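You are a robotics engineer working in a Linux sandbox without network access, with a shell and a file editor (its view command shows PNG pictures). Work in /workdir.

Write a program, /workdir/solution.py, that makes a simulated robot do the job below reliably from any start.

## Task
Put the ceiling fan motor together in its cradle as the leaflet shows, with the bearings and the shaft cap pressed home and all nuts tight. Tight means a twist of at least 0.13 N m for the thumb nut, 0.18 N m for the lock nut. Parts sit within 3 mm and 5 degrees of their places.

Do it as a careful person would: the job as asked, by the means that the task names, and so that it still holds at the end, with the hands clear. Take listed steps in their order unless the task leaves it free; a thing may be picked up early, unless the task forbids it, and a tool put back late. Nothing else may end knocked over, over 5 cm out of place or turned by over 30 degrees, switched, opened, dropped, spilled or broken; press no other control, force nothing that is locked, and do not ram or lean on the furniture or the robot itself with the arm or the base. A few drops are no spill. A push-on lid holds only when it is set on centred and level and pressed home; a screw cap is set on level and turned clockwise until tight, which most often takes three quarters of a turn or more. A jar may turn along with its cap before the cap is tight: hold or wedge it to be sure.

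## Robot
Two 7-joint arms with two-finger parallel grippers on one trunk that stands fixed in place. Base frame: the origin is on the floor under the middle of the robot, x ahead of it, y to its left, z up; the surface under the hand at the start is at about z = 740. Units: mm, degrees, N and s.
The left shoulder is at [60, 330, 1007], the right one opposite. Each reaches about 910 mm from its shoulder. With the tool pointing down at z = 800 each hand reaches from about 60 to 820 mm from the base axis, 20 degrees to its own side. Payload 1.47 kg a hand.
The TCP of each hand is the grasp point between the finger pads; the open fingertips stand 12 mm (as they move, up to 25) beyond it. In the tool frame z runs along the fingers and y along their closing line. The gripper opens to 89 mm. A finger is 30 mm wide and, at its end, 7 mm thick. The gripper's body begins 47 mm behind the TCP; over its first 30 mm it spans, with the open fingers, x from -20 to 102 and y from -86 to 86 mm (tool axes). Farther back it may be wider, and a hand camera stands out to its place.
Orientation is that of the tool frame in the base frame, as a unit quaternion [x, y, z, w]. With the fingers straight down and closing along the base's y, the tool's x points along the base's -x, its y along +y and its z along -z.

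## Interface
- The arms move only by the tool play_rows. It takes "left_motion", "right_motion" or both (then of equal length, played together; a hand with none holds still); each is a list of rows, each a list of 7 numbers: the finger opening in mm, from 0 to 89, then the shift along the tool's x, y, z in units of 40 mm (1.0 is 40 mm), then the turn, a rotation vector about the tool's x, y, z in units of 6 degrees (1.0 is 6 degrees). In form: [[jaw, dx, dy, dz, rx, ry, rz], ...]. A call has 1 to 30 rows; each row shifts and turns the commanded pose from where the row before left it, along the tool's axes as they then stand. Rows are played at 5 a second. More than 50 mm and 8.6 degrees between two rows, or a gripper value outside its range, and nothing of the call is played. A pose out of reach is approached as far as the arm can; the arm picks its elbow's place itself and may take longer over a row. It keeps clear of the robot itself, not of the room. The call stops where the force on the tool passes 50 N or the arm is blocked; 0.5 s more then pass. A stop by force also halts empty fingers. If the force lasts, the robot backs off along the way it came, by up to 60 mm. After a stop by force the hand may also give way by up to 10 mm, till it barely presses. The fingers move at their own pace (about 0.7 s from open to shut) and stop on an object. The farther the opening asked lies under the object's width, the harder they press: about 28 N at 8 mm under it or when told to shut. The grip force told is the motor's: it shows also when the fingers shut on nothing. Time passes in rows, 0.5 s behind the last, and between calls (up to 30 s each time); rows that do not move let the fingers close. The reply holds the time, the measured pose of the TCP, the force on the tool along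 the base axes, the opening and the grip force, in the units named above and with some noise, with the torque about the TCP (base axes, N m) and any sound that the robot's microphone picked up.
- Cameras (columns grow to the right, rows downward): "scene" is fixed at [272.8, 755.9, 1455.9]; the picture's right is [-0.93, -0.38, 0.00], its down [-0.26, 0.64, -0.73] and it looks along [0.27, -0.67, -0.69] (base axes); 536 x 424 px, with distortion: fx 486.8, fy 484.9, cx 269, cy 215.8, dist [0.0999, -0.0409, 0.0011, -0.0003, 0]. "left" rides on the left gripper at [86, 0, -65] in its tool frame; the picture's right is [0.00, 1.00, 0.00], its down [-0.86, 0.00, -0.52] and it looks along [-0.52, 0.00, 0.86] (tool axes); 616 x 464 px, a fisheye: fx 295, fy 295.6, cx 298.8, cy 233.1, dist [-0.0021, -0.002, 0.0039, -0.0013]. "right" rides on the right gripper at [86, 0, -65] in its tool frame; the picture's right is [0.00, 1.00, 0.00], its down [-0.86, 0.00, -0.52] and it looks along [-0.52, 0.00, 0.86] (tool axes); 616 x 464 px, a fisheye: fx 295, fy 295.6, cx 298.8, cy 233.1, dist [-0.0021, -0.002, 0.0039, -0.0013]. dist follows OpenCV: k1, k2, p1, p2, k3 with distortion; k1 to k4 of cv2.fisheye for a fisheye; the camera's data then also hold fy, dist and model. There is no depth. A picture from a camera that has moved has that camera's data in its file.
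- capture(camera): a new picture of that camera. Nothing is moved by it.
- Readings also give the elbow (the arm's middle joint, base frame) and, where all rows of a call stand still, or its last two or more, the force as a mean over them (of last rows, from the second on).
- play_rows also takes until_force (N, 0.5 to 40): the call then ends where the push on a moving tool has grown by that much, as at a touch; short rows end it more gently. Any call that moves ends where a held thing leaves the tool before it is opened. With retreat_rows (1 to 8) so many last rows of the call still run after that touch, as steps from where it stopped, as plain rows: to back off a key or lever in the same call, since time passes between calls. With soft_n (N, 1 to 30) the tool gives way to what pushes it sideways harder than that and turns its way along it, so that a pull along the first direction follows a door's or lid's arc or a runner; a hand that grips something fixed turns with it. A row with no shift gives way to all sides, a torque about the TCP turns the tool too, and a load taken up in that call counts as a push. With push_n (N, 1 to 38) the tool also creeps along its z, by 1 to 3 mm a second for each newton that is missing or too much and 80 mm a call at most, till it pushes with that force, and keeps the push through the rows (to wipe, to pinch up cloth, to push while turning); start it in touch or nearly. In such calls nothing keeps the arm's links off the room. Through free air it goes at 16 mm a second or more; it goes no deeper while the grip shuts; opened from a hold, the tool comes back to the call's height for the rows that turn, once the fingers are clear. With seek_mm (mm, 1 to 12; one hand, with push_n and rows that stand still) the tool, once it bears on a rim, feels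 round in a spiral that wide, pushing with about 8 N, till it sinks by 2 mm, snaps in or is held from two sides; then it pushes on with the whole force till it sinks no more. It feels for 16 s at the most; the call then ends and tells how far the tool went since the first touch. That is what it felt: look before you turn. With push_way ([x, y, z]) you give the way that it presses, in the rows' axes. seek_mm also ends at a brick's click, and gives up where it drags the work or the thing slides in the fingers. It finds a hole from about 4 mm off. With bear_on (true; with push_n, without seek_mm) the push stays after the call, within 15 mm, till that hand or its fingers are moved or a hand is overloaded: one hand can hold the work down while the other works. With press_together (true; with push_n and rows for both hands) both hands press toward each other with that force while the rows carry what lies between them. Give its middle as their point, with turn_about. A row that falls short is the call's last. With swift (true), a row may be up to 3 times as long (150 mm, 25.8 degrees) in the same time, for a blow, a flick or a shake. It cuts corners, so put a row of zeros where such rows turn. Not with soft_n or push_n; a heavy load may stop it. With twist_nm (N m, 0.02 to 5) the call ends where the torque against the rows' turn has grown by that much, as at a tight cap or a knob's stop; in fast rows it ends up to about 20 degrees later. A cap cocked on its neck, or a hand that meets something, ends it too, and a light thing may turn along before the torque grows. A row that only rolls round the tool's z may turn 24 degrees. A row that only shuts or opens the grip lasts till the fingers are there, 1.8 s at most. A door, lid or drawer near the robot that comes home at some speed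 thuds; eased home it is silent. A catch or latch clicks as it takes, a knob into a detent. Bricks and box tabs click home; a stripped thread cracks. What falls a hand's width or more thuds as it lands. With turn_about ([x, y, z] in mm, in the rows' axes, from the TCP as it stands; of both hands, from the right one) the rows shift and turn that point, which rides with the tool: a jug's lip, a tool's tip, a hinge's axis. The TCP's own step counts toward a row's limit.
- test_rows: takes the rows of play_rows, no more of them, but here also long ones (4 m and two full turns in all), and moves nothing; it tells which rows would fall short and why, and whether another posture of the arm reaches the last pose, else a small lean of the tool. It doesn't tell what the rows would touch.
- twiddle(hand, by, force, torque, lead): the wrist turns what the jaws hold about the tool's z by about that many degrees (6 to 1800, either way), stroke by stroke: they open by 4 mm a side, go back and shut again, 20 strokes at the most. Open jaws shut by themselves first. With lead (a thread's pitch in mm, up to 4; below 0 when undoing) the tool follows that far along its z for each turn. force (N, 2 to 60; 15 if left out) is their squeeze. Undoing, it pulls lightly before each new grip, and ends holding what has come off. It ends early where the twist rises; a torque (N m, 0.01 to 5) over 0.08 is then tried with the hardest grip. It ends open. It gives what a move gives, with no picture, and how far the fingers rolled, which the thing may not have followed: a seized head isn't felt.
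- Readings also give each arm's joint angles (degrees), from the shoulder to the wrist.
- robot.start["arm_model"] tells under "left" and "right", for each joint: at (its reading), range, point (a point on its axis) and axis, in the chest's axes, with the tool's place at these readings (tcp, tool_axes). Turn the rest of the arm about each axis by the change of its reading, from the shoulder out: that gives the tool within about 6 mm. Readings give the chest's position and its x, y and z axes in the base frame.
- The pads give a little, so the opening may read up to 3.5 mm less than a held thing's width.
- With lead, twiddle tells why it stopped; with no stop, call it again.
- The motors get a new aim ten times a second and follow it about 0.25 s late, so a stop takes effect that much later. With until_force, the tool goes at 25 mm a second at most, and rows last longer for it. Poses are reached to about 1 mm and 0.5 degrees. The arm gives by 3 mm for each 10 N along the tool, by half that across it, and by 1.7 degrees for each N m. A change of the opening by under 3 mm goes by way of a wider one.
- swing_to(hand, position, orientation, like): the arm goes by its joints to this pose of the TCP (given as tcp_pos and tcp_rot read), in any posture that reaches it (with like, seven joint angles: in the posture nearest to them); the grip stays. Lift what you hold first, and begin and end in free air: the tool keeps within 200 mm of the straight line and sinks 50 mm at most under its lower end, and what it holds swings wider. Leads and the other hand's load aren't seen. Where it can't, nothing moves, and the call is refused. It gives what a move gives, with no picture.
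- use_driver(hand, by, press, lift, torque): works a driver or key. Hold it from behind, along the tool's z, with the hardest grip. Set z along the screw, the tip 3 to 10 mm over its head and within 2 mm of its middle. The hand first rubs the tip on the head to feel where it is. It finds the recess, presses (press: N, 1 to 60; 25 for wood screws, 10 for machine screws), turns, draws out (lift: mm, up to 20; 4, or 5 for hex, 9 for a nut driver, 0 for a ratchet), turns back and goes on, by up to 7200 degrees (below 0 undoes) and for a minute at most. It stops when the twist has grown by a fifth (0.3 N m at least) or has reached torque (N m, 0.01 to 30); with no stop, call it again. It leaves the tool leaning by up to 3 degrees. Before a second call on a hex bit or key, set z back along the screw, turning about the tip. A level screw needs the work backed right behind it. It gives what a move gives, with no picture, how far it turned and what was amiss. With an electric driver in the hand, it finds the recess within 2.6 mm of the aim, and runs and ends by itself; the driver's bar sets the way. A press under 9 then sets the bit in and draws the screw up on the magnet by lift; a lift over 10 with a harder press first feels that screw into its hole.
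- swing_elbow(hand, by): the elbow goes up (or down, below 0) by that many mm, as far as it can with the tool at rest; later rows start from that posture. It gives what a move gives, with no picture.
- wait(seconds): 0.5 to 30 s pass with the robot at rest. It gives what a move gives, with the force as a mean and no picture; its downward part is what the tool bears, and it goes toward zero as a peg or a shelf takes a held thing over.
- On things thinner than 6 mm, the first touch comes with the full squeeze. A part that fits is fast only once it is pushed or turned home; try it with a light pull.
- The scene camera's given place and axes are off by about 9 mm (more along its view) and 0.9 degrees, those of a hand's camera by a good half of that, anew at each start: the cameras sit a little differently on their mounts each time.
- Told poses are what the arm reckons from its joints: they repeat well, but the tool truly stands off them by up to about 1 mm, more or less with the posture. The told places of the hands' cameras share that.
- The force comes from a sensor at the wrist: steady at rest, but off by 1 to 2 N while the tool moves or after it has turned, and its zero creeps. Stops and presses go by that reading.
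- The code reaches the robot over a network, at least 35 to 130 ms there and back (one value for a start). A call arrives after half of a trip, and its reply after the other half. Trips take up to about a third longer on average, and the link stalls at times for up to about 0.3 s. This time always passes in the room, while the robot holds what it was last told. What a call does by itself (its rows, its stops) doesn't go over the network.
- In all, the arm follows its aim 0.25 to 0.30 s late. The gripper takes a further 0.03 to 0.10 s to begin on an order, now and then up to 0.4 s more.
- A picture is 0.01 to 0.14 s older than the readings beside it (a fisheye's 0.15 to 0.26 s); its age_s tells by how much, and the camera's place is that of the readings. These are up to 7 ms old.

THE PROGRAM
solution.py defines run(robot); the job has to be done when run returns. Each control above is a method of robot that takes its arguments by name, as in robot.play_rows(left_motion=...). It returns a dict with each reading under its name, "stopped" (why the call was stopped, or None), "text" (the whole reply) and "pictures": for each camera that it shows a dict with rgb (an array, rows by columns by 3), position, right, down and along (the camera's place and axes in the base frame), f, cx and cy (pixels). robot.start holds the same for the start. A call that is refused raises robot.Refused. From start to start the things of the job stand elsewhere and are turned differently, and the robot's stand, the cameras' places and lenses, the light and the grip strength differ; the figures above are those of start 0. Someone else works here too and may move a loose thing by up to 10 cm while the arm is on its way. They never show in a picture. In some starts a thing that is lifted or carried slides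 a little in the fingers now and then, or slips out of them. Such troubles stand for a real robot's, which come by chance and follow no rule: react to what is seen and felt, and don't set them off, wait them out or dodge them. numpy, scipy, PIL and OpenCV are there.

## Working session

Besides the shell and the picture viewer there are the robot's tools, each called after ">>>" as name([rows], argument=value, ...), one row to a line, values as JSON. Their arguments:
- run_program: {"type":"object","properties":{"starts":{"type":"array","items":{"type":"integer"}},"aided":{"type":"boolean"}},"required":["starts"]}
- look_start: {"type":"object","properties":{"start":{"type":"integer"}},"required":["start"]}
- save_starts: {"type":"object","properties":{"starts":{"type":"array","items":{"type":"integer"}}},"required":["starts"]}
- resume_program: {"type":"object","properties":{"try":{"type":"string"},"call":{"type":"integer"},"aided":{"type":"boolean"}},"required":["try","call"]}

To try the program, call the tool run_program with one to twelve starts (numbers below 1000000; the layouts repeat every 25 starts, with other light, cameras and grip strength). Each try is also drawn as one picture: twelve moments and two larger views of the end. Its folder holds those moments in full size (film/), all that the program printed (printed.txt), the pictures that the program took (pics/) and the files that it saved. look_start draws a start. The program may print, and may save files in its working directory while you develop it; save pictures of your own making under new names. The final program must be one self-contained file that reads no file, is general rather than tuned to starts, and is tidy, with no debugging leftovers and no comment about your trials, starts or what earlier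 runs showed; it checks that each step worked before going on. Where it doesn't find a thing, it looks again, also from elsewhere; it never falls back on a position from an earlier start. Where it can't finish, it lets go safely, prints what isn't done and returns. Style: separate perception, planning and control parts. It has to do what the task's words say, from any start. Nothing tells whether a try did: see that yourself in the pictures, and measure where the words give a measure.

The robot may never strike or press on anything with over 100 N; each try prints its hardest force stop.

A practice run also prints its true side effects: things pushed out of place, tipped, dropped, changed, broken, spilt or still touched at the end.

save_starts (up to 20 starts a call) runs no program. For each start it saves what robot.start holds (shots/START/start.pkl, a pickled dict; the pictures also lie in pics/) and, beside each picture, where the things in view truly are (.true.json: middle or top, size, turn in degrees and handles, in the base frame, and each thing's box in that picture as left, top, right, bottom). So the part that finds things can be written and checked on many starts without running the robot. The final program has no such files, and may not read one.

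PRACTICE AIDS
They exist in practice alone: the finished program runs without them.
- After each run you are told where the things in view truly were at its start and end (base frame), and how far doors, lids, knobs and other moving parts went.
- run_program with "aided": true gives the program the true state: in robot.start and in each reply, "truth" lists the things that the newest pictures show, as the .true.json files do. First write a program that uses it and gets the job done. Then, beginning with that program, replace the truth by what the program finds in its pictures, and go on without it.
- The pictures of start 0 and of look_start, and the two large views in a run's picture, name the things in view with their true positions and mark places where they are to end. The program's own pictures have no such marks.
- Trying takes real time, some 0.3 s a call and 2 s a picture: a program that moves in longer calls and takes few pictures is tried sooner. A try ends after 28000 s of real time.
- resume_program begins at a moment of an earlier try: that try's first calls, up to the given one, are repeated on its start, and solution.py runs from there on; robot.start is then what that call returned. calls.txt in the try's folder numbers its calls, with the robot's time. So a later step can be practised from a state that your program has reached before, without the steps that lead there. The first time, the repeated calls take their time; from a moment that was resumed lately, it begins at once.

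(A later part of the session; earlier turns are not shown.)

```bash
cd /workdir; ls -la . src tools; wc -l src/*.py; cat src/00_head.py src/10_models.py src/12_kinds.py
```

```text
.:
total 48
drwxr-xr-x  9 agent agent 4096 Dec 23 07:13 .
drwxr-xr-x 22 root  root  4096 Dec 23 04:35 ..
drwxr-xr-x  2 agent agent 4096 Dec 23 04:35 pics
drwxr-xr-x 41 agent agent 4096 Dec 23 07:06 runs
drwxr-xr-x 27 agent agent 4096 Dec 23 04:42 shots
-rw-r--r--  1 agent agent 9615 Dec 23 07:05 solution.py
drwxr-xr-x  2 agent agent 4096 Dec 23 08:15 src
drwxr-xr-x  3 agent agent 4096 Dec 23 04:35 start0
drwxr-xr-x  2 agent agent 4096 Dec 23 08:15 tools
drwxr-xr-x  2 agent agent 4096 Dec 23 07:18 view

src:
total 68
drwxr-xr-x 2 agent agent  4096 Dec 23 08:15 .
drwxr-xr-x 9 agent agent  4096 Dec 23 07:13 ..
-rw-r--r-- 1 agent agent  2846 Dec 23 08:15 00_head.py
-rw-r--r-- 1 agent agent  8625 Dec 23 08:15 10_models.py
-rw-r--r-- 1 agent agent  3579 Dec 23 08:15 12_kinds.py
-rw-r--r-- 1 agent agent 12938 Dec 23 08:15 20_view.py
-rw-r--r-- 1 agent agent  8435 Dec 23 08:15 22_find.py
-rw-r--r-- 1 agent agent 10845 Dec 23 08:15 30_plan.py

tools:
total 48
drwxr-xr-x 2 agent agent 4096 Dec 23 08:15 .
drwxr-xr-x 9 agent agent 4096 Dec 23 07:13 ..
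-rw-r--r-- 1 agent agent 3255 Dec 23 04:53 circ.py
-rw-r--r-- 1 agent agent 4038 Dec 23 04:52 geo.py
-rwxr-xr-x 1 agent agent  124 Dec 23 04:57 last.sh
-rw-r--r-- 1 agent agent  713 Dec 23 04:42 lay.py
-rw-r--r-- 1 agent agent 8364 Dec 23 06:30 lib0.py
-rw-r--r-- 1 agent agent  797 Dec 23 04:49 mont.py
-rw-r--r-- 1 agent agent 2801 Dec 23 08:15 off.py
-rw-r--r-- 1 agent agent 1860 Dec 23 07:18 tune.py
  105 src/00_head.py
  179 src/10_models.py
   89 src/12_kinds.py
  248 src/20_view.py
  178 src/22_find.py
  203 src/30_plan.py
 1002 total
"""Assembles the ceiling fan motor in its cradle, in the order of the leaflet.

Lengths are in mm, angles in degrees, forces in N. A pose is a 4 x 4 matrix in the base frame.
The file runs from the models over perception, planning and control to the task itself.
"""
from copy import copy
from dataclasses import dataclass
from functools import cached_property, lru_cache

import cv2
import numpy as np
from scipy import ndimage
from scipy.spatial.transform import Rotation

X, Y, Z = np.eye(3)
TABLE = 740.0


# ======================================================================================
# Geometry
# ======================================================================================

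def frame(position=(0, 0, 0), rotation=np.eye(3)):
    pose = np.eye(4)
    pose[:3, :3], pose[:3, 3] = rotation, position
    return pose


def rotation(vector):
    """The rotation matrix of a rotation vector in degrees."""
    return cv2.Rodrigues(np.radians(np.asarray(vector, float)))[0]


def rotation_vector(matrix):
    return Rotation.from_matrix(matrix[:3, :3]).as_rotvec(degrees=True)


def upright(x, y, z, yaw=0.0):
    return frame((x, y, z), rotation(Z * yaw))


def inverse(pose):
    return frame(-pose[:3, 3] @ pose[:3, :3], pose[:3, :3].T)


def transform(pose, points):
    return np.asarray(points, float) @ pose[:3, :3].T + pose[:3, 3]


def shifted(pose, offset):
    return frame(offset) @ pose


def turned(pose, vector, pivot):
    """The pose turned by a rotation vector about a point, both in the base frame."""
    matrix = rotation(vector)
    return frame(pivot - matrix @ pivot, matrix) @ pose


def place_of(pose):
    return pose[:3, 3].copy()


def bearing(vector):
    return float(np.degrees(np.arctan2(vector[1], vector[0])))


def heading(angle):
    return np.array([np.cos(np.radians(angle)), np.sin(np.radians(angle)), 0.0])


def yaw_of(pose):
    return bearing(pose[:3, 0])


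def tilt_of(pose):
    return float(np.degrees(np.arccos(np.clip(pose[2, 2], -1, 1))))


def wrap(angle, period=360.0):
    return (angle + period / 2) % period - period / 2


def span(a, b):
    """The level distance between two points."""
    return float(np.hypot(a[0] - b[0], a[1] - b[1]))


def unit(vectors):
    return vectors / (np.linalg.norm(vectors, axis=-1, keepdims=True) + 1e-12)


def raised(pose, height):
    return shifted(pose, height * Z)


def pointing_down(yaw, lean=0.0):
    """A tool rotation with a level closing line. The lean lifts the camera and points the fingers its way."""
    return rotation(Z * yaw) @ rotation(Y * (180 + lean))


def hand_yaw(pose):
    """The part of a tool's rotation that is a turn about the vertical, as pointing_down takes it."""
    turn = pose[:3, :3] @ pointing_down(0).T
    return float(np.degrees(np.arctan2(turn[1, 0] - turn[0, 1], turn[0, 0] + turn[1, 1])))


# ======================================================================================
# Models: the shapes of the parts and of the hand
# ======================================================================================

def circle_points(radius, z, centre=(0, 0), pitch=2.5):
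    """Points on a level circle, and its tangents there."""
    angles = np.linspace(0, 2 * np.pi, int(np.clip(2 * np.pi * radius / pitch, 20, 100)), endpoint=False)
    cos, sin, zero = np.cos(angles), np.sin(angles), np.zeros_like(angles)
    return np.c_[centre[0] + radius * cos, centre[1] + radius * sin, z + zero], np.c_[-sin, cos, zero]


def line_points(a, b, pitch=2.0):
    a, b = np.array(a, float), np.array(b, float)
    count = max(2, int(np.linalg.norm(b - a) / pitch))
    return a + np.outer((np.arange(count) + 0.5) / count, b - a), np.tile(unit(b - a), (count, 1))


@dataclass
class Tube:
    """An upright tube. rims names those that show as edges: top, bore, foot, and the side's outline."""
    bore: float
    radius: float
    low: float
    high: float
    at: tuple = (0.0, 0.0)
    rims: str = "top bore foot side"

    def edges(self):
        circles = (("top", self.radius, self.high), ("bore", self.bore, self.high), ("foot", self.radius, self.low))
        return [circle_points(r, z, self.at) for name, r, z in circles if name in self.rims and r > 0]

    def outline(self, eye):
        distance = span(eye, self.at)
        if "side" not in self.rims or distance < 1.5 * self.radius:
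            return []
        middle, half = bearing(eye[:2] - self.at), np.degrees(np.arccos(self.radius / distance))
        feet = [self.radius * heading(middle + sign * half) + (*self.at, 0) for sign in (-1, 1)]
        return [line_points(foot + self.low * Z, foot + self.high * Z) for foot in feet]

    def surface(self, pitch):
        """Points that cover the underside."""
        radii = np.linspace(0, self.radius, 2 + int(self.radius / pitch))
        return np.vstack([circle_points(radius, self.low, self.at, pitch)[0] for radius in radii])

    def column(self):
        return *self.at, self.bore, self.radius, self.high

    def hides(self, points, rays, slack):
        ends = (np.array([[self.low + slack], [self.high - slack]]) - points[:, 2]) / rays[:, 2]
        first, last = np.maximum(ends.min(0), 0), np.minimum(ends.max(0), 1)
        start, way = points[:, :2] - self.at, rays[:, :2]
        nearest = np.clip(-(start * way).sum(1) / (way * way).sum(1), first, last)
        inner, *outer = (np.linalg.norm(start + t[:, None] * way, axis=1) for t in (nearest, first, last))
        in_wall = np.maximum(*outer) > self.bore + slack if self.bore else True
        return (first < last) & (inner < self.radius - slack) & in_wall


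@dataclass
class Box:
    """A box along the axes. rims names the edges that show: those of the top and the upright ones."""
    low: tuple
    high: tuple
    rims: str = "top side"

    def edges(self):
        (x0, y0, z0), (x1, y1, z1) = self.low, self.high
        corners = [(x0, y0), (x1, y0), (x1, y1), (x0, y1)]
        top = [line_points((*corners[i - 1], z1), (*corners[i], z1)) for i in range(4)]
        sides = [line_points((*corner, z0), (*corner, z1)) for corner in corners]
        return top * ("top" in self.rims) + sides * ("side" in self.rims)

    def outline(self, eye):
        return []

    def surface(self, pitch):
        ticks = [np.linspace(a, b, 2 + int((b - a) / pitch)) for a, b in zip(self.low, self.high)]
        points = np.stack(np.meshgrid(*ticks), -1).reshape(-1, 3)
        return points[(np.isclose(points, self.low) | np.isclose(points, self.high)).any(1)]

    def column(self):
        return *np.add(self.low, self.high)[:2] / 2, 0, span(self.low, self.high) / 2, self.high[2]

    def hides(self, points, rays, slack):
        ends = np.array([np.add(self.low, slack) - points, np.subtract(self.high, slack) - points]) / rays
        return np.maximum(ends.min(0).max(1), 0) < np.minimum(ends.max(0).min(1), 1)


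class Shape:
    """Solids, further edges drawn on them, and rings (radius, z, colour) of what they look like."""

    def __init__(self, *solids, marks=(), paint=()):
        self.solids, self.paint = solids, paint
        self.marks = list(marks)

    @cached_property
    def fixed(self):
        return [edge for solid in self.solids for edge in solid.edges()] + self.marks

    def edges(self, eye):
        pieces = self.fixed + [line for solid in self.solids for line in solid.outline(eye)]
        return np.vstack([piece[0] for piece in pieces]), np.vstack([piece[1] for piece in pieces])

    def hides(self, points, eye, slack):
        rays = eye - points + 1e-6
        return np.any([solid.hides(points, rays, slack) for solid in self.solids], axis=0)


def rings(*pairs):
    return [circle_points(radius, z) for radius, z in pairs]


def rectangle(x0, x1, y0, y1, z):
    return Box((x0, y0, z), (x1, y1, z), "top").edges()


LUG_RADIUS = 75.0
LUGS = [tuple(LUG_RADIUS * heading(angle)[:2]) for angle in (0, 120, 240)]
HOLDER_RADIUS = 28.3

BASE_SHAPE = Shape(
    Tube(61.4, 64.8, 18, 29.4, rims="top bore"), Tube(49, 61.4, 4, 21.2, rims="bore"),
    Tube(16.3, 20.8, 4, 12, rims="top bore"), *[Tube(0, 2.5, 30, 46, at, "side") for at in LUGS],
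    marks=[line_points(*transform(upright(0, 0, 29.4, angle), [(65, 13 * side, 0), (82, 6 * side, 0)]), 1.2)
           for angle in (0, 120, 240) for side in (-1, 1)],
    paint=[(63, 29.4, "cream"), (35, 4, "steel")])
RED_SHAPE = Shape(Tube(6.2, 15.9, 0.7, 9.7), marks=rings((9, 10), (13, 10)), paint=[(11, 10, "red")])
RING_SHAPE = Shape(Tube(47.1, 59.7, 1.2, 15.7), paint=[(53.5, 16, "steel")])
STATOR_SHAPE = Shape(
    Tube(0, 46, 12.5, 30.3), Tube(0, 7.5, 32, 68.5, rims="top side"), Tube(0, 5, 68, 96, rims="side"),
    Tube(0, 3.9, 96, 150, rims="top side"), paint=[(32, 36, "copper")])
BLUE_SHAPE = Shape(Tube(7.65, 17.4, 0.8, 10.7), marks=rings((10, 11), (14.6, 11)), paint=[(12.3, 11, "blue")])
COVER_SHAPE = Shape(
    Tube(0, 64.4, 0, 12, rims="top"), Tube(0, 52, 12, 18, rims=""), Tube(0, 40, 18, 25, rims=""),
    Tube(0, 21.2, 25, 39), *[Tube(2.9, 8.7, 0, 5.7, at, "top bore") for at in LUGS],
    marks=rings((35.6, 25), (39.1, 25), (7.5, 40.3)), paint=[(14, 40, "cream"), (30, 25, "cream"), (52, 19, "cream")])
THUMB_SHAPE = Shape(Tube(0, 6, 0.2, 13, rims="foot side"), Tube(2.4, 9.5, 12.8, 24.8),
                    paint=[(6, 25, "brass"), (9.5, 18, "brass")])
CARRIER_SHAPE = Shape(
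    Tube(0, 51.8, 0, 3.3, rims="top"), Tube(5, 11, 3.5, 16.2), Tube(14.3, 15.9, 3.5, 11.3, (-HOLDER_RADIUS, 0), "top bore foot"),
    marks=rectangle(19.6, 37.1, -15.8, 15.8, 10.3) + rectangle(18.3, 38.4, -17.1, 17.1, 10.3), paint=[(48, 3, "slate")])
LOCK_SHAPE = Shape(Tube(4.8, 11.7, 1, 13.6), paint=[(8.5, 14, "steel"), (11.7, 7, "shaded steel")])
TERMINAL_SHAPE = Shape(Box((-8, -15, 0), (8, 15, 24)), paint=[(6, 24, "orange")])
CAPACITOR_SHAPE = Shape(Tube(0, 13.5, 0, 44.6), marks=rings((11.8, 45), (13.5, 36.3), (13.5, 12)),
                        paint=[(7, 45, "black")])
CANOPY_SHAPE = Shape(
    Tube(0, 50, 0, 47.5), Tube(0, 45.6, 47.5, 53.4, rims="top"), Tube(0, 17.6, 53.2, 67.5), marks=rings((4.2, 69.2)),
    paint=[(11, 69, "cream"), (32, 53, "cream"), (50, 28, "cream")])
CAP_SHAPE = Shape(Tube(0, 9.7, 0.6, 12.6), paint=[(6, 14, "black"), (9.7, 7, "black")])


def fingertip(opening):
    """How far the fingertips stand beyond the TCP; they swing on an arc as they open."""
    return np.sqrt(56.0 ** 2 - ((opening - 17) / 2) ** 2) - 30.9


def finger_boxes(opening):
    tip, half, knuckle = fingertip(opening), opening / 2, 58.4 + 0.31 * opening
    links = ((15, half, half + 7.5, tip - 18, tip), (15, half, half + 10, tip - 38, tip - 18),
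             (16, half, half + 22, tip - 55, tip - 38), (17, max(0.6 * half, 12), knuckle, -80, tip - 55))
    return [Box((-wide, low, near), (wide, high, far)) for wide, inner, outer, near, far in links
            for low, high in ((inner, outer), (-outer, -inner))]


PALM = Box((-25, -55, -120), (38, 55, -47))
HAND_FITTINGS = (Box((75, -20, -95), (112, 20, -58)), Box((36, -15, -122), (95, 15, -95)),
                 Box((-62, -35, -115), (-25, 35, -75)), Box((-42, -42, -260), (42, 42, -120)))


def hand_shape(opening):
    """What of the hand its own camera sees, in the tool frame."""
    return Shape(PALM, *finger_boxes(opening))


@lru_cache(maxsize=None)
def hand_points(opening, pitch):
    """Points on the surface of the hand, in the tool frame."""
    return np.vstack([box.surface(pitch) for box in (PALM, *finger_boxes(opening), *HAND_FITTINGS)])


@dataclass
class Hold:
    """How a part is held. Heights are above its foot.

    width: the opening on it. contact: where the pads' contact should begin. lowest: the lowest
    a fingertip may go. aside: how far the held wall lies off the axis, along the closing line.
    yaws: the hand's yaws in the part's frame, if they aren't free.
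    """
    width: float
    contact: float
    lowest: float
    leans: tuple = (0, 15, 28, 40)
    aside: float = 0.0
    yaws: tuple = ()


@dataclass(eq=False)
class Kind:
    """A kind of part. period is the turn after which it looks the same, 0 if it is round."""
    name: str
    shape: Shape
    radius: float
    height: float
    hold: Hold = None
    period: float = 0.0
    floors: tuple = (TABLE,)


BASE = Kind("bottom cover", BASE_SHAPE, 84, 46, period=120, floors=(TABLE + 8,))
RED = Kind("red bearing", RED_SHAPE, 16, 10, Hold(31.9, 5, 2.5))
RING = Kind("rotor ring", RING_SHAPE, 60, 16, Hold(14.9, 3, 2, aside=53.5))
STATOR = Kind("stator", STATOR_SHAPE, 46, 150, Hold(7.9, 122, 118), floors=(TABLE + 10, TABLE))
BLUE = Kind("blue bearing", BLUE_SHAPE, 17.5, 11, Hold(34, 5, 2, leans=(38,)))
COVER = Kind("top cover", COVER_SHAPE, 84, 40, Hold(43.5, 30.5, 27.2, leans=(38,)), period=120)
THUMB = Kind("thumb nut", THUMB_SHAPE, 10, 25, Hold(19.2, 13, 9))
CARRIER = Kind("carrier", CARRIER_SHAPE, 52, 16, Hold(21, 8, 5.5, yaws=(0, 180)), period=360)
LOCK = Kind("lock nut", LOCK_SHAPE, 12, 14, Hold(23.5, 4, 2))
TERMINAL = Kind("terminal block", TERMINAL_SHAPE, 17, 24, Hold(29.8, 11, 10.5, yaws=(0, 180)), period=180)
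CAPACITOR = Kind("capacitor", CAPACITOR_SHAPE, 13.5, 45, Hold(26.4, 29, 27))
CANOPY = Kind("canopy", CANOPY_SHAPE, 51, 69, Hold(35.5, 56, 55.3))
CAP = Kind("shaft cap", CAP_SHAPE, 10, 14, Hold(19.9, 4, 2.5))


@dataclass
class Seat:
    """Where a part belongs: on which part, where in that one's frame, and how high its foot stands.

    stop: the height that the foot must get under while the part is held. yaw: relative to the part below.
    """
    kind: Kind
    on: Kind
    height: float
    stop: float
    at: tuple = (0.0, 0.0)
    yaw: float = 0.0


SEATS = (
    Seat(RED, BASE, TABLE + 12, TABLE + 17.3),
    Seat(RING, BASE, TABLE + 30, TABLE + 36.5),
    Seat(STATOR, BASE, TABLE + 14, TABLE + 17),
    Seat(BLUE, BASE, TABLE + 54, TABLE + 57),
    Seat(COVER, BASE, TABLE + 38, TABLE + 41),
    *[Seat(THUMB, COVER, TABLE + 48, TABLE + 51, at) for at in LUGS],
    Seat(CARRIER, COVER, TABLE + 83, TABLE + 89),
    Seat(LOCK, CARRIER, TABLE + 108, TABLE + 112),
    Seat(TERMINAL, CARRIER, TABLE + 86, TABLE + 89, (HOLDER_RADIUS, 0)),
    Seat(CAPACITOR, CARRIER, TABLE + 86, TABLE + 89, (-HOLDER_RADIUS, 0)),
    Seat(CANOPY, CARRIER, TABLE + 86, TABLE + 89),
    Seat(CAP, CANOPY, TABLE + 155, TABLE + 162),
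)
CARRIER_YAW = 90.0

# Ranges of log(red / green), log(blue / green) and log(green), each less that of the table.
COLOURS = {
    "table": ((-0.03, 0.03), (-0.03, 0.02), (-0.7, 0.4)),
    "black": ((-0.02, 0.09), (-0.01, 0.10), (-2.5, -0.55)),
    "blue": ((-0.45, -0.05), (0.25, 0.90), (-1.2, 0.1)),
    "brass": ((0.04, 0.33), (-0.80, -0.22), (-1.2, 0.8)),
    "copper": ((0.35, 0.90), (-0.55, -0.12), (-1.4, 0.0)),
    "cream": ((0.05, 0.16), (-0.26, -0.08), (-0.5, 0.8)),
    "orange": ((0.28, 0.80), (-0.95, -0.30), (-0.7, 0.4)),
    "red": ((0.35, 1.30), (-0.14, 0.05), (-1.4, 0.1)),
    "slate": ((-0.01, 0.04), (0.045, 0.10), (-0.6, 0.25)),
    "steel": ((0.04, 0.20), (-0.02, 0.06), (-0.9, 0.8)),
    "shaded steel": ((-0.04, 0.14), (-0.04, 0.05), (-1.4, -0.2)),
}
```

```bash
cd /workdir; cat src/20_view.py src/22_find.py
```

```text
# ======================================================================================
# Perception: pictures, and fitting shapes to their edges
# ======================================================================================

@dataclass
class Body:
    """A shape at a pose."""
    shape: Shape
    pose: np.ndarray

    def hides(self, points, eye, slack=0.4):
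        back = inverse(self.pose)
        return self.shape.hides(transform(back, points), transform(back, eye), slack)


def sample(image, pixels):
    """Bilinear samples of an image at an array of (column, row) of any shape."""
    flat = np.asarray(pixels, np.float32).reshape(-1, 2)
    padded = np.resize(flat, (-(-len(flat) // 1000), 1000, 2))
    values = cv2.remap(image, padded, None, cv2.INTER_LINEAR, borderMode=cv2.BORDER_REPLICATE)
    return values.reshape(-1, *image.shape[2:])[:len(flat)].reshape(*pixels.shape[:-1], *image.shape[2:])


def edge_field(tone, floor):
    """Along the ridges of the edges, their direction as (cos, sin) of the doubled angle; elsewhere 0."""
    dx, dy = (cv2.Scharr(tone, cv2.CV_32F, *order, scale=1 / 32) for order in ((1, 0), (0, 1)))
    xx, yy, xy = ((a * b).sum(2) for a, b in ((dx, dx), (dy, dy), (dx, dy)))
    energy, angle = xx + yy, np.arctan2(2 * xy, xx - yy) / 2
    across = np.dstack([np.cos(angle), np.sin(angle)])
    pixels = np.dstack(np.meshgrid(np.arange(tone.shape[1]), np.arange(tone.shape[0])))
    ridge = (energy >= sample(energy, pixels + across)) & (energy > sample(energy, pixels - across))
    doubled = np.dstack([xx - yy, 2 * xy]) * (ridge / (energy + floor ** 2))[..., None]
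    return 2.2 * cv2.GaussianBlur(doubled, (0, 0), 0.9)


class View:
    """A picture of a hand's camera with its lens, its pose and the hand that shows in it."""

    def __init__(self, picture, mount, hand):
        self.told = frame(picture["position"], np.array([picture["right"], picture["down"], picture["along"]]).T)
        self.focal = np.array([picture["f"], picture["fy"]])
        self.centre = np.array([picture["cx"], picture["cy"]])
        self.lens = np.array(picture["dist"], float)
        self.hand, self.mount = hand, mount
        rgb = np.asarray(picture["rgb"], np.float32)
        self.size = np.array(rgb.shape[1::-1])
        coarse = np.dstack(np.meshgrid(np.arange(2, self.size[0], 4), np.arange(2, self.size[1], 4)))
        rays = self.rays(coarse)
        free = self.frames(coarse) & ~hand.hides(self.eye + 500 * rays.reshape(-1, 3), self.eye, -3.0).reshape(rays.shape[:2])
        ground = self.eye + rays * ((TABLE - self.eye[2]) / np.minimum(rays[..., 2:], -0.05))
        on_table = free & (abs(ground[..., 0] - 540) < 240) & (abs(ground[..., 1]) < 600)
        on_table = coarse[on_table if on_table.sum() > 200 else free]
        self.free = self.enlarged(free)
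        self.tone = cv2.GaussianBlur(np.sqrt(rgb + 8), (0, 0), 0.8)
        grain = np.linalg.norm(sample(self.tone, on_table + (1, 0)) - sample(self.tone, on_table - (1, 0)), axis=1) / 2
        self.field = edge_field(self.tone, 3.5 * max(0.02, float(np.median(grain))))
        logs = np.log(cv2.GaussianBlur(rgb, (0, 0), 0.7) + 6)
        red, green, blue = np.moveaxis(logs - np.median(sample(logs, on_table), axis=0), 2, 0)
        shade = cv2.medianBlur(np.uint8(100 * np.clip(sample(green, coarse) * free + 0.5, 0, 0.7)), 25) / 100 - 0.5
        self.colour = np.dstack([red - green, blue - green, green - self.enlarged(shade)])

    def enlarged(self, coarse):
        return cv2.resize(coarse.astype(np.float32), tuple(map(int, self.size)))

    @property
    def pose(self):
        return self.told @ self.mount

    @property
    def eye(self):
        return place_of(self.pose)

    def seen_from(self, tool):
        """The same camera at another pose of its hand, to tell what it would show."""
        other = copy(self)
        other.told, other.hand = tool @ inverse(self.hand.pose) @ self.told, Body(self.hand.shape, tool)
        return other

    def project(self, points):
        local = transform(inverse(self.pose), points)
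        radius = np.hypot(local[..., 0], local[..., 1]) + 1e-9
        angle = np.minimum(np.arctan2(radius, local[..., 2]), 1.4)
        bent = angle * np.polyval([*self.lens[::-1], 1], angle * angle)
        return local[..., :2] * (bent / radius)[..., None] * self.focal + self.centre

    def rays(self, pixels):
        flat = (pixels - self.centre) / self.focal
        bent = angle = np.linalg.norm(flat, axis=-1, keepdims=True) + 1e-9
        for _ in range(3):
            angle = bent / np.polyval([*self.lens[::-1], 1], angle * angle)
        return np.concatenate([flat / bent * np.sin(angle), np.cos(angle)], axis=-1) @ self.pose[:3, :3].T

    def frames(self, pixels):
        return ((pixels > 3) & (pixels < self.size - 4)).all(-1) & (
            np.linalg.norm((pixels - self.centre) / self.focal, axis=-1) < 1.07)

    def shows(self, points, bodies=()):
        """Which of the points are in the picture and hidden neither by the hand nor by the bodies."""
        seen = self.frames(self.project(points)) & ~self.hand.hides(points, self.eye, -1.0)
        for body in bodies:
            seen &= ~body.hides(points, self.eye)
        return seen

    def edges(self, body, others=()):
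        """The points of a body's edges that show, and the edges' normals in the picture."""
        points, tangents = body.shape.edges(transform(inverse(body.pose), self.eye))
        points, tangents = transform(body.pose, points), tangents @ body.pose[:3, :3].T
        seen = self.shows(points, [body, *others])
        points, tangents = points[seen], tangents[seen]
        along = unit(self.project(points + 0.1 * tangents) - self.project(points))
        return points, along[:, ::-1] * (1, -1)

    def agreement(self, points, normals):
        """From -1 to 1: how well the picture's edges run as these would. Leading axes are alternatives."""
        doubled = np.c_[normals[:, 0] ** 2 - normals[:, 1] ** 2, 2 * normals[:, 0] * normals[:, 1]]
        pixels = self.project(points)
        return (sample(self.field, pixels) * doubled).sum(-1) * self.frames(pixels)

    def measure(self, body, others, reach):
        """Edge points of a body, their pixel gradients, their distances to the picture's edges, and weights."""
        points, normals = self.edges(body, others)
        if len(points) == 0:
            return points, points, np.zeros(0), np.zeros(0)
        pixels = self.project(points)
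        steps = np.arange(-reach - 0.75, reach + 0.76, 0.25)
        profile = sample(self.tone, pixels[:, None] + steps[:, None] * normals[:, None])
        slope, steps = np.linalg.norm(profile[:, 4:] - profile[:, :-4], axis=2), steps[2:-2]
        peaks = (slope[:, 1:-1] >= slope[:, :-2]) & (slope[:, 1:-1] > slope[:, 2:])
        merit = peaks * np.sqrt(slope[:, 1:-1]) * np.exp(-0.5 * (steps[1:-1] / reach) ** 2)
        rows, best = np.arange(len(points)), merit.argmax(1) + 1
        before, peak, after = (slope[rows, best + k] for k in (-1, 0, 1))
        offsets = steps[best] + 0.125 * (after - before) / np.maximum(2 * peak - before - after, 1e-6)
        weights = np.clip(self.agreement(self.eye + self.rays(pixels + offsets[:, None] * normals), normals), 0, 1)
        gradients = np.stack([((self.project(points + 0.1 * axis) - pixels) * normals).sum(1) / 0.1
                              for axis in np.eye(3)], axis=1)
        found = merit.max(1) > 0
        return points[found], gradients[found], offsets[found], weights[found] ** 2


def slide(direction, spread):
    """A freedom of a fit: a shift along a direction, expected to be about spread mm."""
    return np.r_[np.asarray(direction, float) * spread, 0, 0, 0]


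def swivel(axis, spread):
    """A freedom of a fit: a turn about an axis, expected to be about spread degrees."""
    return np.r_[0, 0, 0, np.asarray(axis, float) * spread]


def displaced(pose, twist, pivot):
    return shifted(turned(pose, twist[3:], pivot), twist[:3])


def sensitivity(points, gradients, freedoms, pivot):
    return np.c_[gradients, np.radians(np.cross(points - pivot, gradients))] @ freedoms.T


def robust_step(jacobian, offsets, weights, so_far, scale):
    """The step of the parameters that meets most of the edges, each parameter being held to 0 by a unit prior."""
    step = np.zeros(len(so_far))
    for width in scale * np.array([3, 2, 1.5, 1, 1, 1]):
        trust = weights / (1 + ((offsets - jacobian @ step) / width) ** 2)
        weighted = jacobian.T * trust
        step = np.linalg.solve(weighted @ jacobian + np.eye(len(step)), weighted @ offsets - so_far)
    return step


def fit(body, views, freedoms, others=(), reaches=(3, 2, 1.5, 1.5), pivot=None):
    """The body moved within its freedoms so that its edges lie on those of the pictures."""
    freedoms, start = np.array(freedoms), body.pose
    pivot = place_of(start) if pivot is None else pivot
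    amounts = np.zeros(len(freedoms))
    for reach in reaches:
        points, gradients, offsets, weights = map(np.concatenate, zip(*(v.measure(body, others, reach) for v in views)))
        moved_pivot = pivot + (amounts @ freedoms)[:3]
        amounts += robust_step(sensitivity(points, gradients, freedoms, moved_pivot), offsets, weights, amounts, reach / 4)
        body = Body(body.shape, displaced(start, amounts @ freedoms, pivot))
    return body


def support(body, views, others=()):
    """The mean agreement of the body's edges with the pictures; 0 where too little of it shows."""
    values = [view.agreement(*edges) for view in views if len((edges := view.edges(body, others))[0])]
    return float(sum(v.sum() for v in values) / (sum(map(len, values)) + 5))


def sweep(body, views, offsets, others=()):
    """The body at the one of the given shifts where its edges agree best, and that agreement."""
    total, count = np.zeros(len(offsets)), 5
    for view in views:
        points, normals = view.edges(body, others)
        keep = slice(None, None, 1 + len(points) // 160)
        if len(points):
            total += view.agreement(points[keep] + offsets[:, None], normals[keep]).sum(1)
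            count += len(points[keep])
    return Body(body.shape, shifted(body.pose, offsets[total.argmax()])), float(total.max() / count)


def grid(reach, pitch, axes=(X, Y)):
    ticks = np.arange(-round(reach / pitch), round(reach / pitch) + 1) * pitch
    return np.stack(np.meshgrid(*[ticks] * len(axes)), -1).reshape(-1, len(axes)) @ np.array(axes)


def best_yaw(body, views, angles, others=()):
    choices = [Body(body.shape, body.pose @ upright(0, 0, 0, angle)) for angle in angles]
    return max(choices, key=lambda choice: support(choice, views, others))


ON_TABLE = [slide(X, 5), slide(Y, 5), swivel(Z, 5)]


def as_seen(body, view):
    """Where a camera that may sit well off its told place shows the body."""
    for reach, pitch in ((30, 1.5), (3, 0.75)):
        depths = np.arange(-18, 19, 3)[:, None, None] * unit(place_of(body.pose) - view.eye)
        body = sweep(body, [view], (grid(reach, pitch) + depths).reshape(-1, 3))[0]
    return fit(body, [view], ON_TABLE + [slide(Z, 5)], reaches=(2, 1.5))


def calibrate(views, bodies, rough):
    """Corrects the mount that the views of one camera share, from upright bodies at known heights.

    Returns the bodies as placed anew. If rough, each view first finds them on its own.
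    """
    own = np.array(ON_TABLE) * (3 if rough else 1)
    spreads = np.array([slide(X, 4), slide(Y, 4), slide(Z, 8)] + [swivel(axis, 0.6) for axis in np.eye(3)])
    mount, starts = views[0].mount, [body.pose for body in bodies]
    amounts = np.zeros(6 + 3 * len(bodies))
    amounts[:6] = np.r_[place_of(mount), rotation_vector(mount)] / spreads.diagonal()
    for alone in (rough, False, False, False):
        blocks = []
        for view in views:
            camera = spreads @ np.kron(np.eye(2), view.pose[:3, :3].T)
            for index, body in enumerate(bodies):
                seen = as_seen(body, view) if alone else body
                points, gradients, offsets, weights = view.measure(seen, (), 1.5)
                moved = transform(body.pose @ inverse(seen.pose), points)
                jacobian = np.zeros((len(points), len(amounts)))
                jacobian[:, :6] = -sensitivity(moved, gradients, camera, view.eye)
                jacobian[:, 6 + 3 * index:9 + 3 * index] = sensitivity(moved, gradients, own, place_of(body.pose))
                blocks.append((jacobian, offsets + ((points - moved) * gradients).sum(1), weights))
        amounts += robust_step(*map(np.concatenate, zip(*blocks)), amounts, 5.0 if alone else 0.4)
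        mount[:] = displaced(np.eye(4), amounts[:6] @ spreads, np.zeros(3))
        bodies = [Body(body.shape, displaced(start, row @ own, place_of(start)))
                  for body, start, row in zip(bodies, starts, amounts[6:].reshape(-1, 3))]
    return bodies


# ======================================================================================
# Perception: finding the parts on the table
# ======================================================================================

WORKSPACE = ((250.0, 950.0), (-580.0, 580.0))
VIEW_RANGE = 620.0


@dataclass(eq=False)
class Part:
    """A part as last seen. merit, from 0 to 1, is how well it matched the pictures."""
    kind: Kind
    pose: np.ndarray
    merit: float = 0.0

    @property
    def body(self):
        return Body(self.kind.shape, self.pose)

    @property
    def place(self):
        return place_of(self.pose)


def likeness(colours, name):
    """From 0 to 1: how well sampled colours fit a named one."""
    low, high = np.array(COLOURS[name], np.float32).T
    excess = np.maximum(np.maximum(low - colours, colours - high), 0) / np.float32((0.02, 0.02, 0.15))
    return np.exp(-0.5 * (excess * excess).sum(-1))


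def paint_match(body, views, others=()):
    values = [np.zeros(1)]
    for radius, z, name in body.shape.paint:
        points = transform(body.pose, circle_points(radius, z)[0])
        for view in views:
            seen = points[view.shows(points, [body, *others])]
            if len(seen):
                values.append(likeness(sample(view.colour, view.project(seen)), name))
    return float(np.concatenate(values).mean())


def merit(body, views, others=()):
    return support(body, views, others) * (0.5 + 0.5 * paint_match(body, views, others))


def table_cells(region, pitch):
    xs, ys = (np.arange(low, high, pitch) for low, high in region)
    return np.stack(np.meshgrid(xs, ys, [0.0], indexing="ij"), -1)[:, :, 0]


def pooled(views, images, points):
    """The sum of what the views' images hold at these points, and how many of the views can tell."""
    total = np.zeros((2, *points.shape[:-1]), np.float32)
    for view, image in zip(views, images):
        pixels = view.project(points)
        tells = view.frames(pixels) * sample(view.free, pixels) * (np.linalg.norm(points - view.eye, axis=-1) < VIEW_RANGE)
        total += sample(image, pixels) * tells, tells
    return total


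def bare_table(view):
    """The pixels of the wide, smooth stretches that have the table's colour."""
    smooth = cv2.dilate(np.linalg.norm(view.field, axis=2), np.ones((3, 3))) < 0.45
    labels = ndimage.label(smooth & (likeness(view.colour, "table") > 0.3) & (view.free > 0.5))[0]
    areas = np.bincount(labels.ravel())
    areas[0] = 0
    return cv2.morphologyEx(np.float32(areas[labels] > 0.03 * labels.size), cv2.MORPH_CLOSE, np.ones((5, 5)))


class ColourMaps:
    """The mean look of level planes over a region of the table, from several views."""
    PITCH = 3.0

    def __init__(self, views, region):
        self.views, self.cells, self.planes = views, table_cells(region, self.PITCH), {}

    def ring(self, radius, z, name):
        """For each cell, how much a ring about it looks like the named colour."""
        if (z, name) not in self.planes:
            self.planes[z, name] = pooled(self.views, [likeness(view.colour, name) for view in self.views], self.cells + z * Z)
        ticks = np.arange(-(radius // self.PITCH) - 1, radius // self.PITCH + 2) * self.PITCH
        kernel = np.clip(1 - abs(np.hypot(ticks[:, None], ticks) - radius) / self.PITCH, 0, 1)
        like, tells = (cv2.filter2D(plane, -1, kernel / kernel.sum()) for plane in self.planes[z, name])
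        return like / (tells + 0.1)

    def peaks(self, kind, floor, count):
        paint = np.mean([self.ring(radius, floor + z, name) for radius, z, name in kind.shape.paint], axis=0)
        _, z, name = kind.shape.paint[0]
        around = kind.radius + 9
        score = paint * (0.1 + self.ring(around, TABLE, "table")) * (1.1 - self.ring(around, floor + z, name)) ** 2
        tops = (score == ndimage.maximum_filter(score, 9)) & (score > 0.06)
        return self.cells[tops][np.argsort(-score[tops])[:count]] + floor * Z


def good_views(views, point, count=5):
    """The views that show a point best: near ones that have it in the clear."""
    clear = [v for v in views if v.shows(point + grid(12, 12)).all() and np.linalg.norm(v.eye - point) < VIEW_RANGE]
    return sorted(clear, key=lambda view: np.linalg.norm(view.eye - point))[:count]


def settle(kind, pose, views, reach, others=(), any_yaw=False):
    """The upright part that the views show within reach of a pose."""
    offsets = grid(reach, min(np.linalg.norm(view.eye - place_of(pose)) for view in views) / 260)
    yaws = np.arange(0, kind.period, 200 / kind.radius) if any_yaw else []
    tries = yaws if any_yaw and kind is TERMINAL else [0]
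    body = max((sweep(Body(kind.shape, pose @ upright(0, 0, 0, yaw)), views, offsets, others) for yaw in tries),
               key=lambda result: result[1])[0]
    if len(yaws):
        body = best_yaw(body, views[:3], yaws, others)
    body = fit(body, views, ON_TABLE, others, (2, 1.5, 1.5))
    return Part(kind, body.pose, merit(body, views, others))


def candidates(kind, maps):
    found = []
    for floor in kind.floors:
        for point in maps.peaks(kind, floor, 3 if kind.radius > 30 else 9):
            if views := good_views(maps.views, point + kind.shape.paint[0][1] * Z):
                found.append(settle(kind, frame(point), views, 5 + kind.radius / 8, any_yaw=True))
    return sorted(found, key=lambda part: -part.merit)


def find_parts(views, wanted, known=(), region=WORKSPACE, least=0.25):
    """The best matches for a list of kinds, that keep clear of each other and of the known parts."""
    maps, found = ColourMaps(views, region), []
    for part in sorted((c for kind in dict.fromkeys(wanted) for c in candidates(kind, maps)), key=lambda c: -c.merit):
        vacant = sum(kind is part.kind for kind in wanted) > sum(other.kind is part.kind for other in found)
        apart = all(span(part.place, other.place) > 0.7 * (part.kind.radius + other.kind.radius)
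                    for other in [*found, *known])
        if vacant and apart and part.merit > least:
            found.append(part)
    return found


class Relief:
    """An upper bound of the height of whatever stands on the table, the known parts left out.

    A point is free where a view sees bare table behind it. What no view sees past is taken
    to rise away from the robot as the leaning leaflets do.
    """
    PITCH = 5.0
    REGION = ((150.0, 1100.0), (-700.0, 700.0))
    LEVELS = (0, 15, 30, 50, 75, 105, 140)
    LEAFLET_FOOT = 795.0

    def __init__(self, views, parts):
        cells = table_cells(self.REGION, self.PITCH)
        heights, masks = np.full(cells.shape[:2], 300.0), [bare_table(view) for view in views]
        for level in self.LEVELS[::-1]:
            bare, tells = pooled(views, masks, cells + (TABLE + level) * Z)
            heights[(bare > 0.15 * tells) & (bare > 0.6)] = level
        offsets = [np.linalg.norm(cells - part.place * (1, 1, 0), axis=2) for part in parts]
        for part, offset in zip(parts, offsets):
            heights[offset < part.kind.radius + 14] = 0
        xs = cells[:, 0, 0]
        heights[xs < WORKSPACE[0][0] + 40] = 0
        heights = ndimage.grey_opening(heights, 3)
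        covered = ndimage.binary_closing((heights[(xs > 810) & (xs < 980)] > 0).mean(0) > 0.4, np.ones(7))
        heights[np.ix_(xs > self.LEAFLET_FOOT, covered)] = 300
        for row in range(1, len(heights)):
            heights[row] = np.minimum(heights[row], heights[row - 1] + 2.4 * self.PITCH + 20 * (heights[row - 1] == 0))
        for part, offset in zip(parts, offsets):
            if part.kind is STATOR and part.place[2] > TABLE + 5:
                heights[offset < 44] = 20
        self.heights, self.widened = heights, {}

    def tops(self, points, margin):
        """The greatest height within a margin of each point; very low over bare table."""
        if margin not in self.widened:
            ticks = np.arange(-int(margin / self.PITCH) - 1, int(margin / self.PITCH) + 2) * self.PITCH
            wide = ndimage.maximum_filter(self.heights, footprint=np.hypot(ticks[:, None], ticks) <= margin)
            self.widened[margin] = np.where(wide > 0, TABLE + wide, -1e3)
        cells = np.rint((points[..., :2] - np.array(self.REGION)[:, 0]) / self.PITCH).astype(int)
        rows, columns = np.moveaxis(np.clip(cells, 0, np.array(self.heights.shape) - 1), -1, 0)
        return self.widened[margin][rows, columns]
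```

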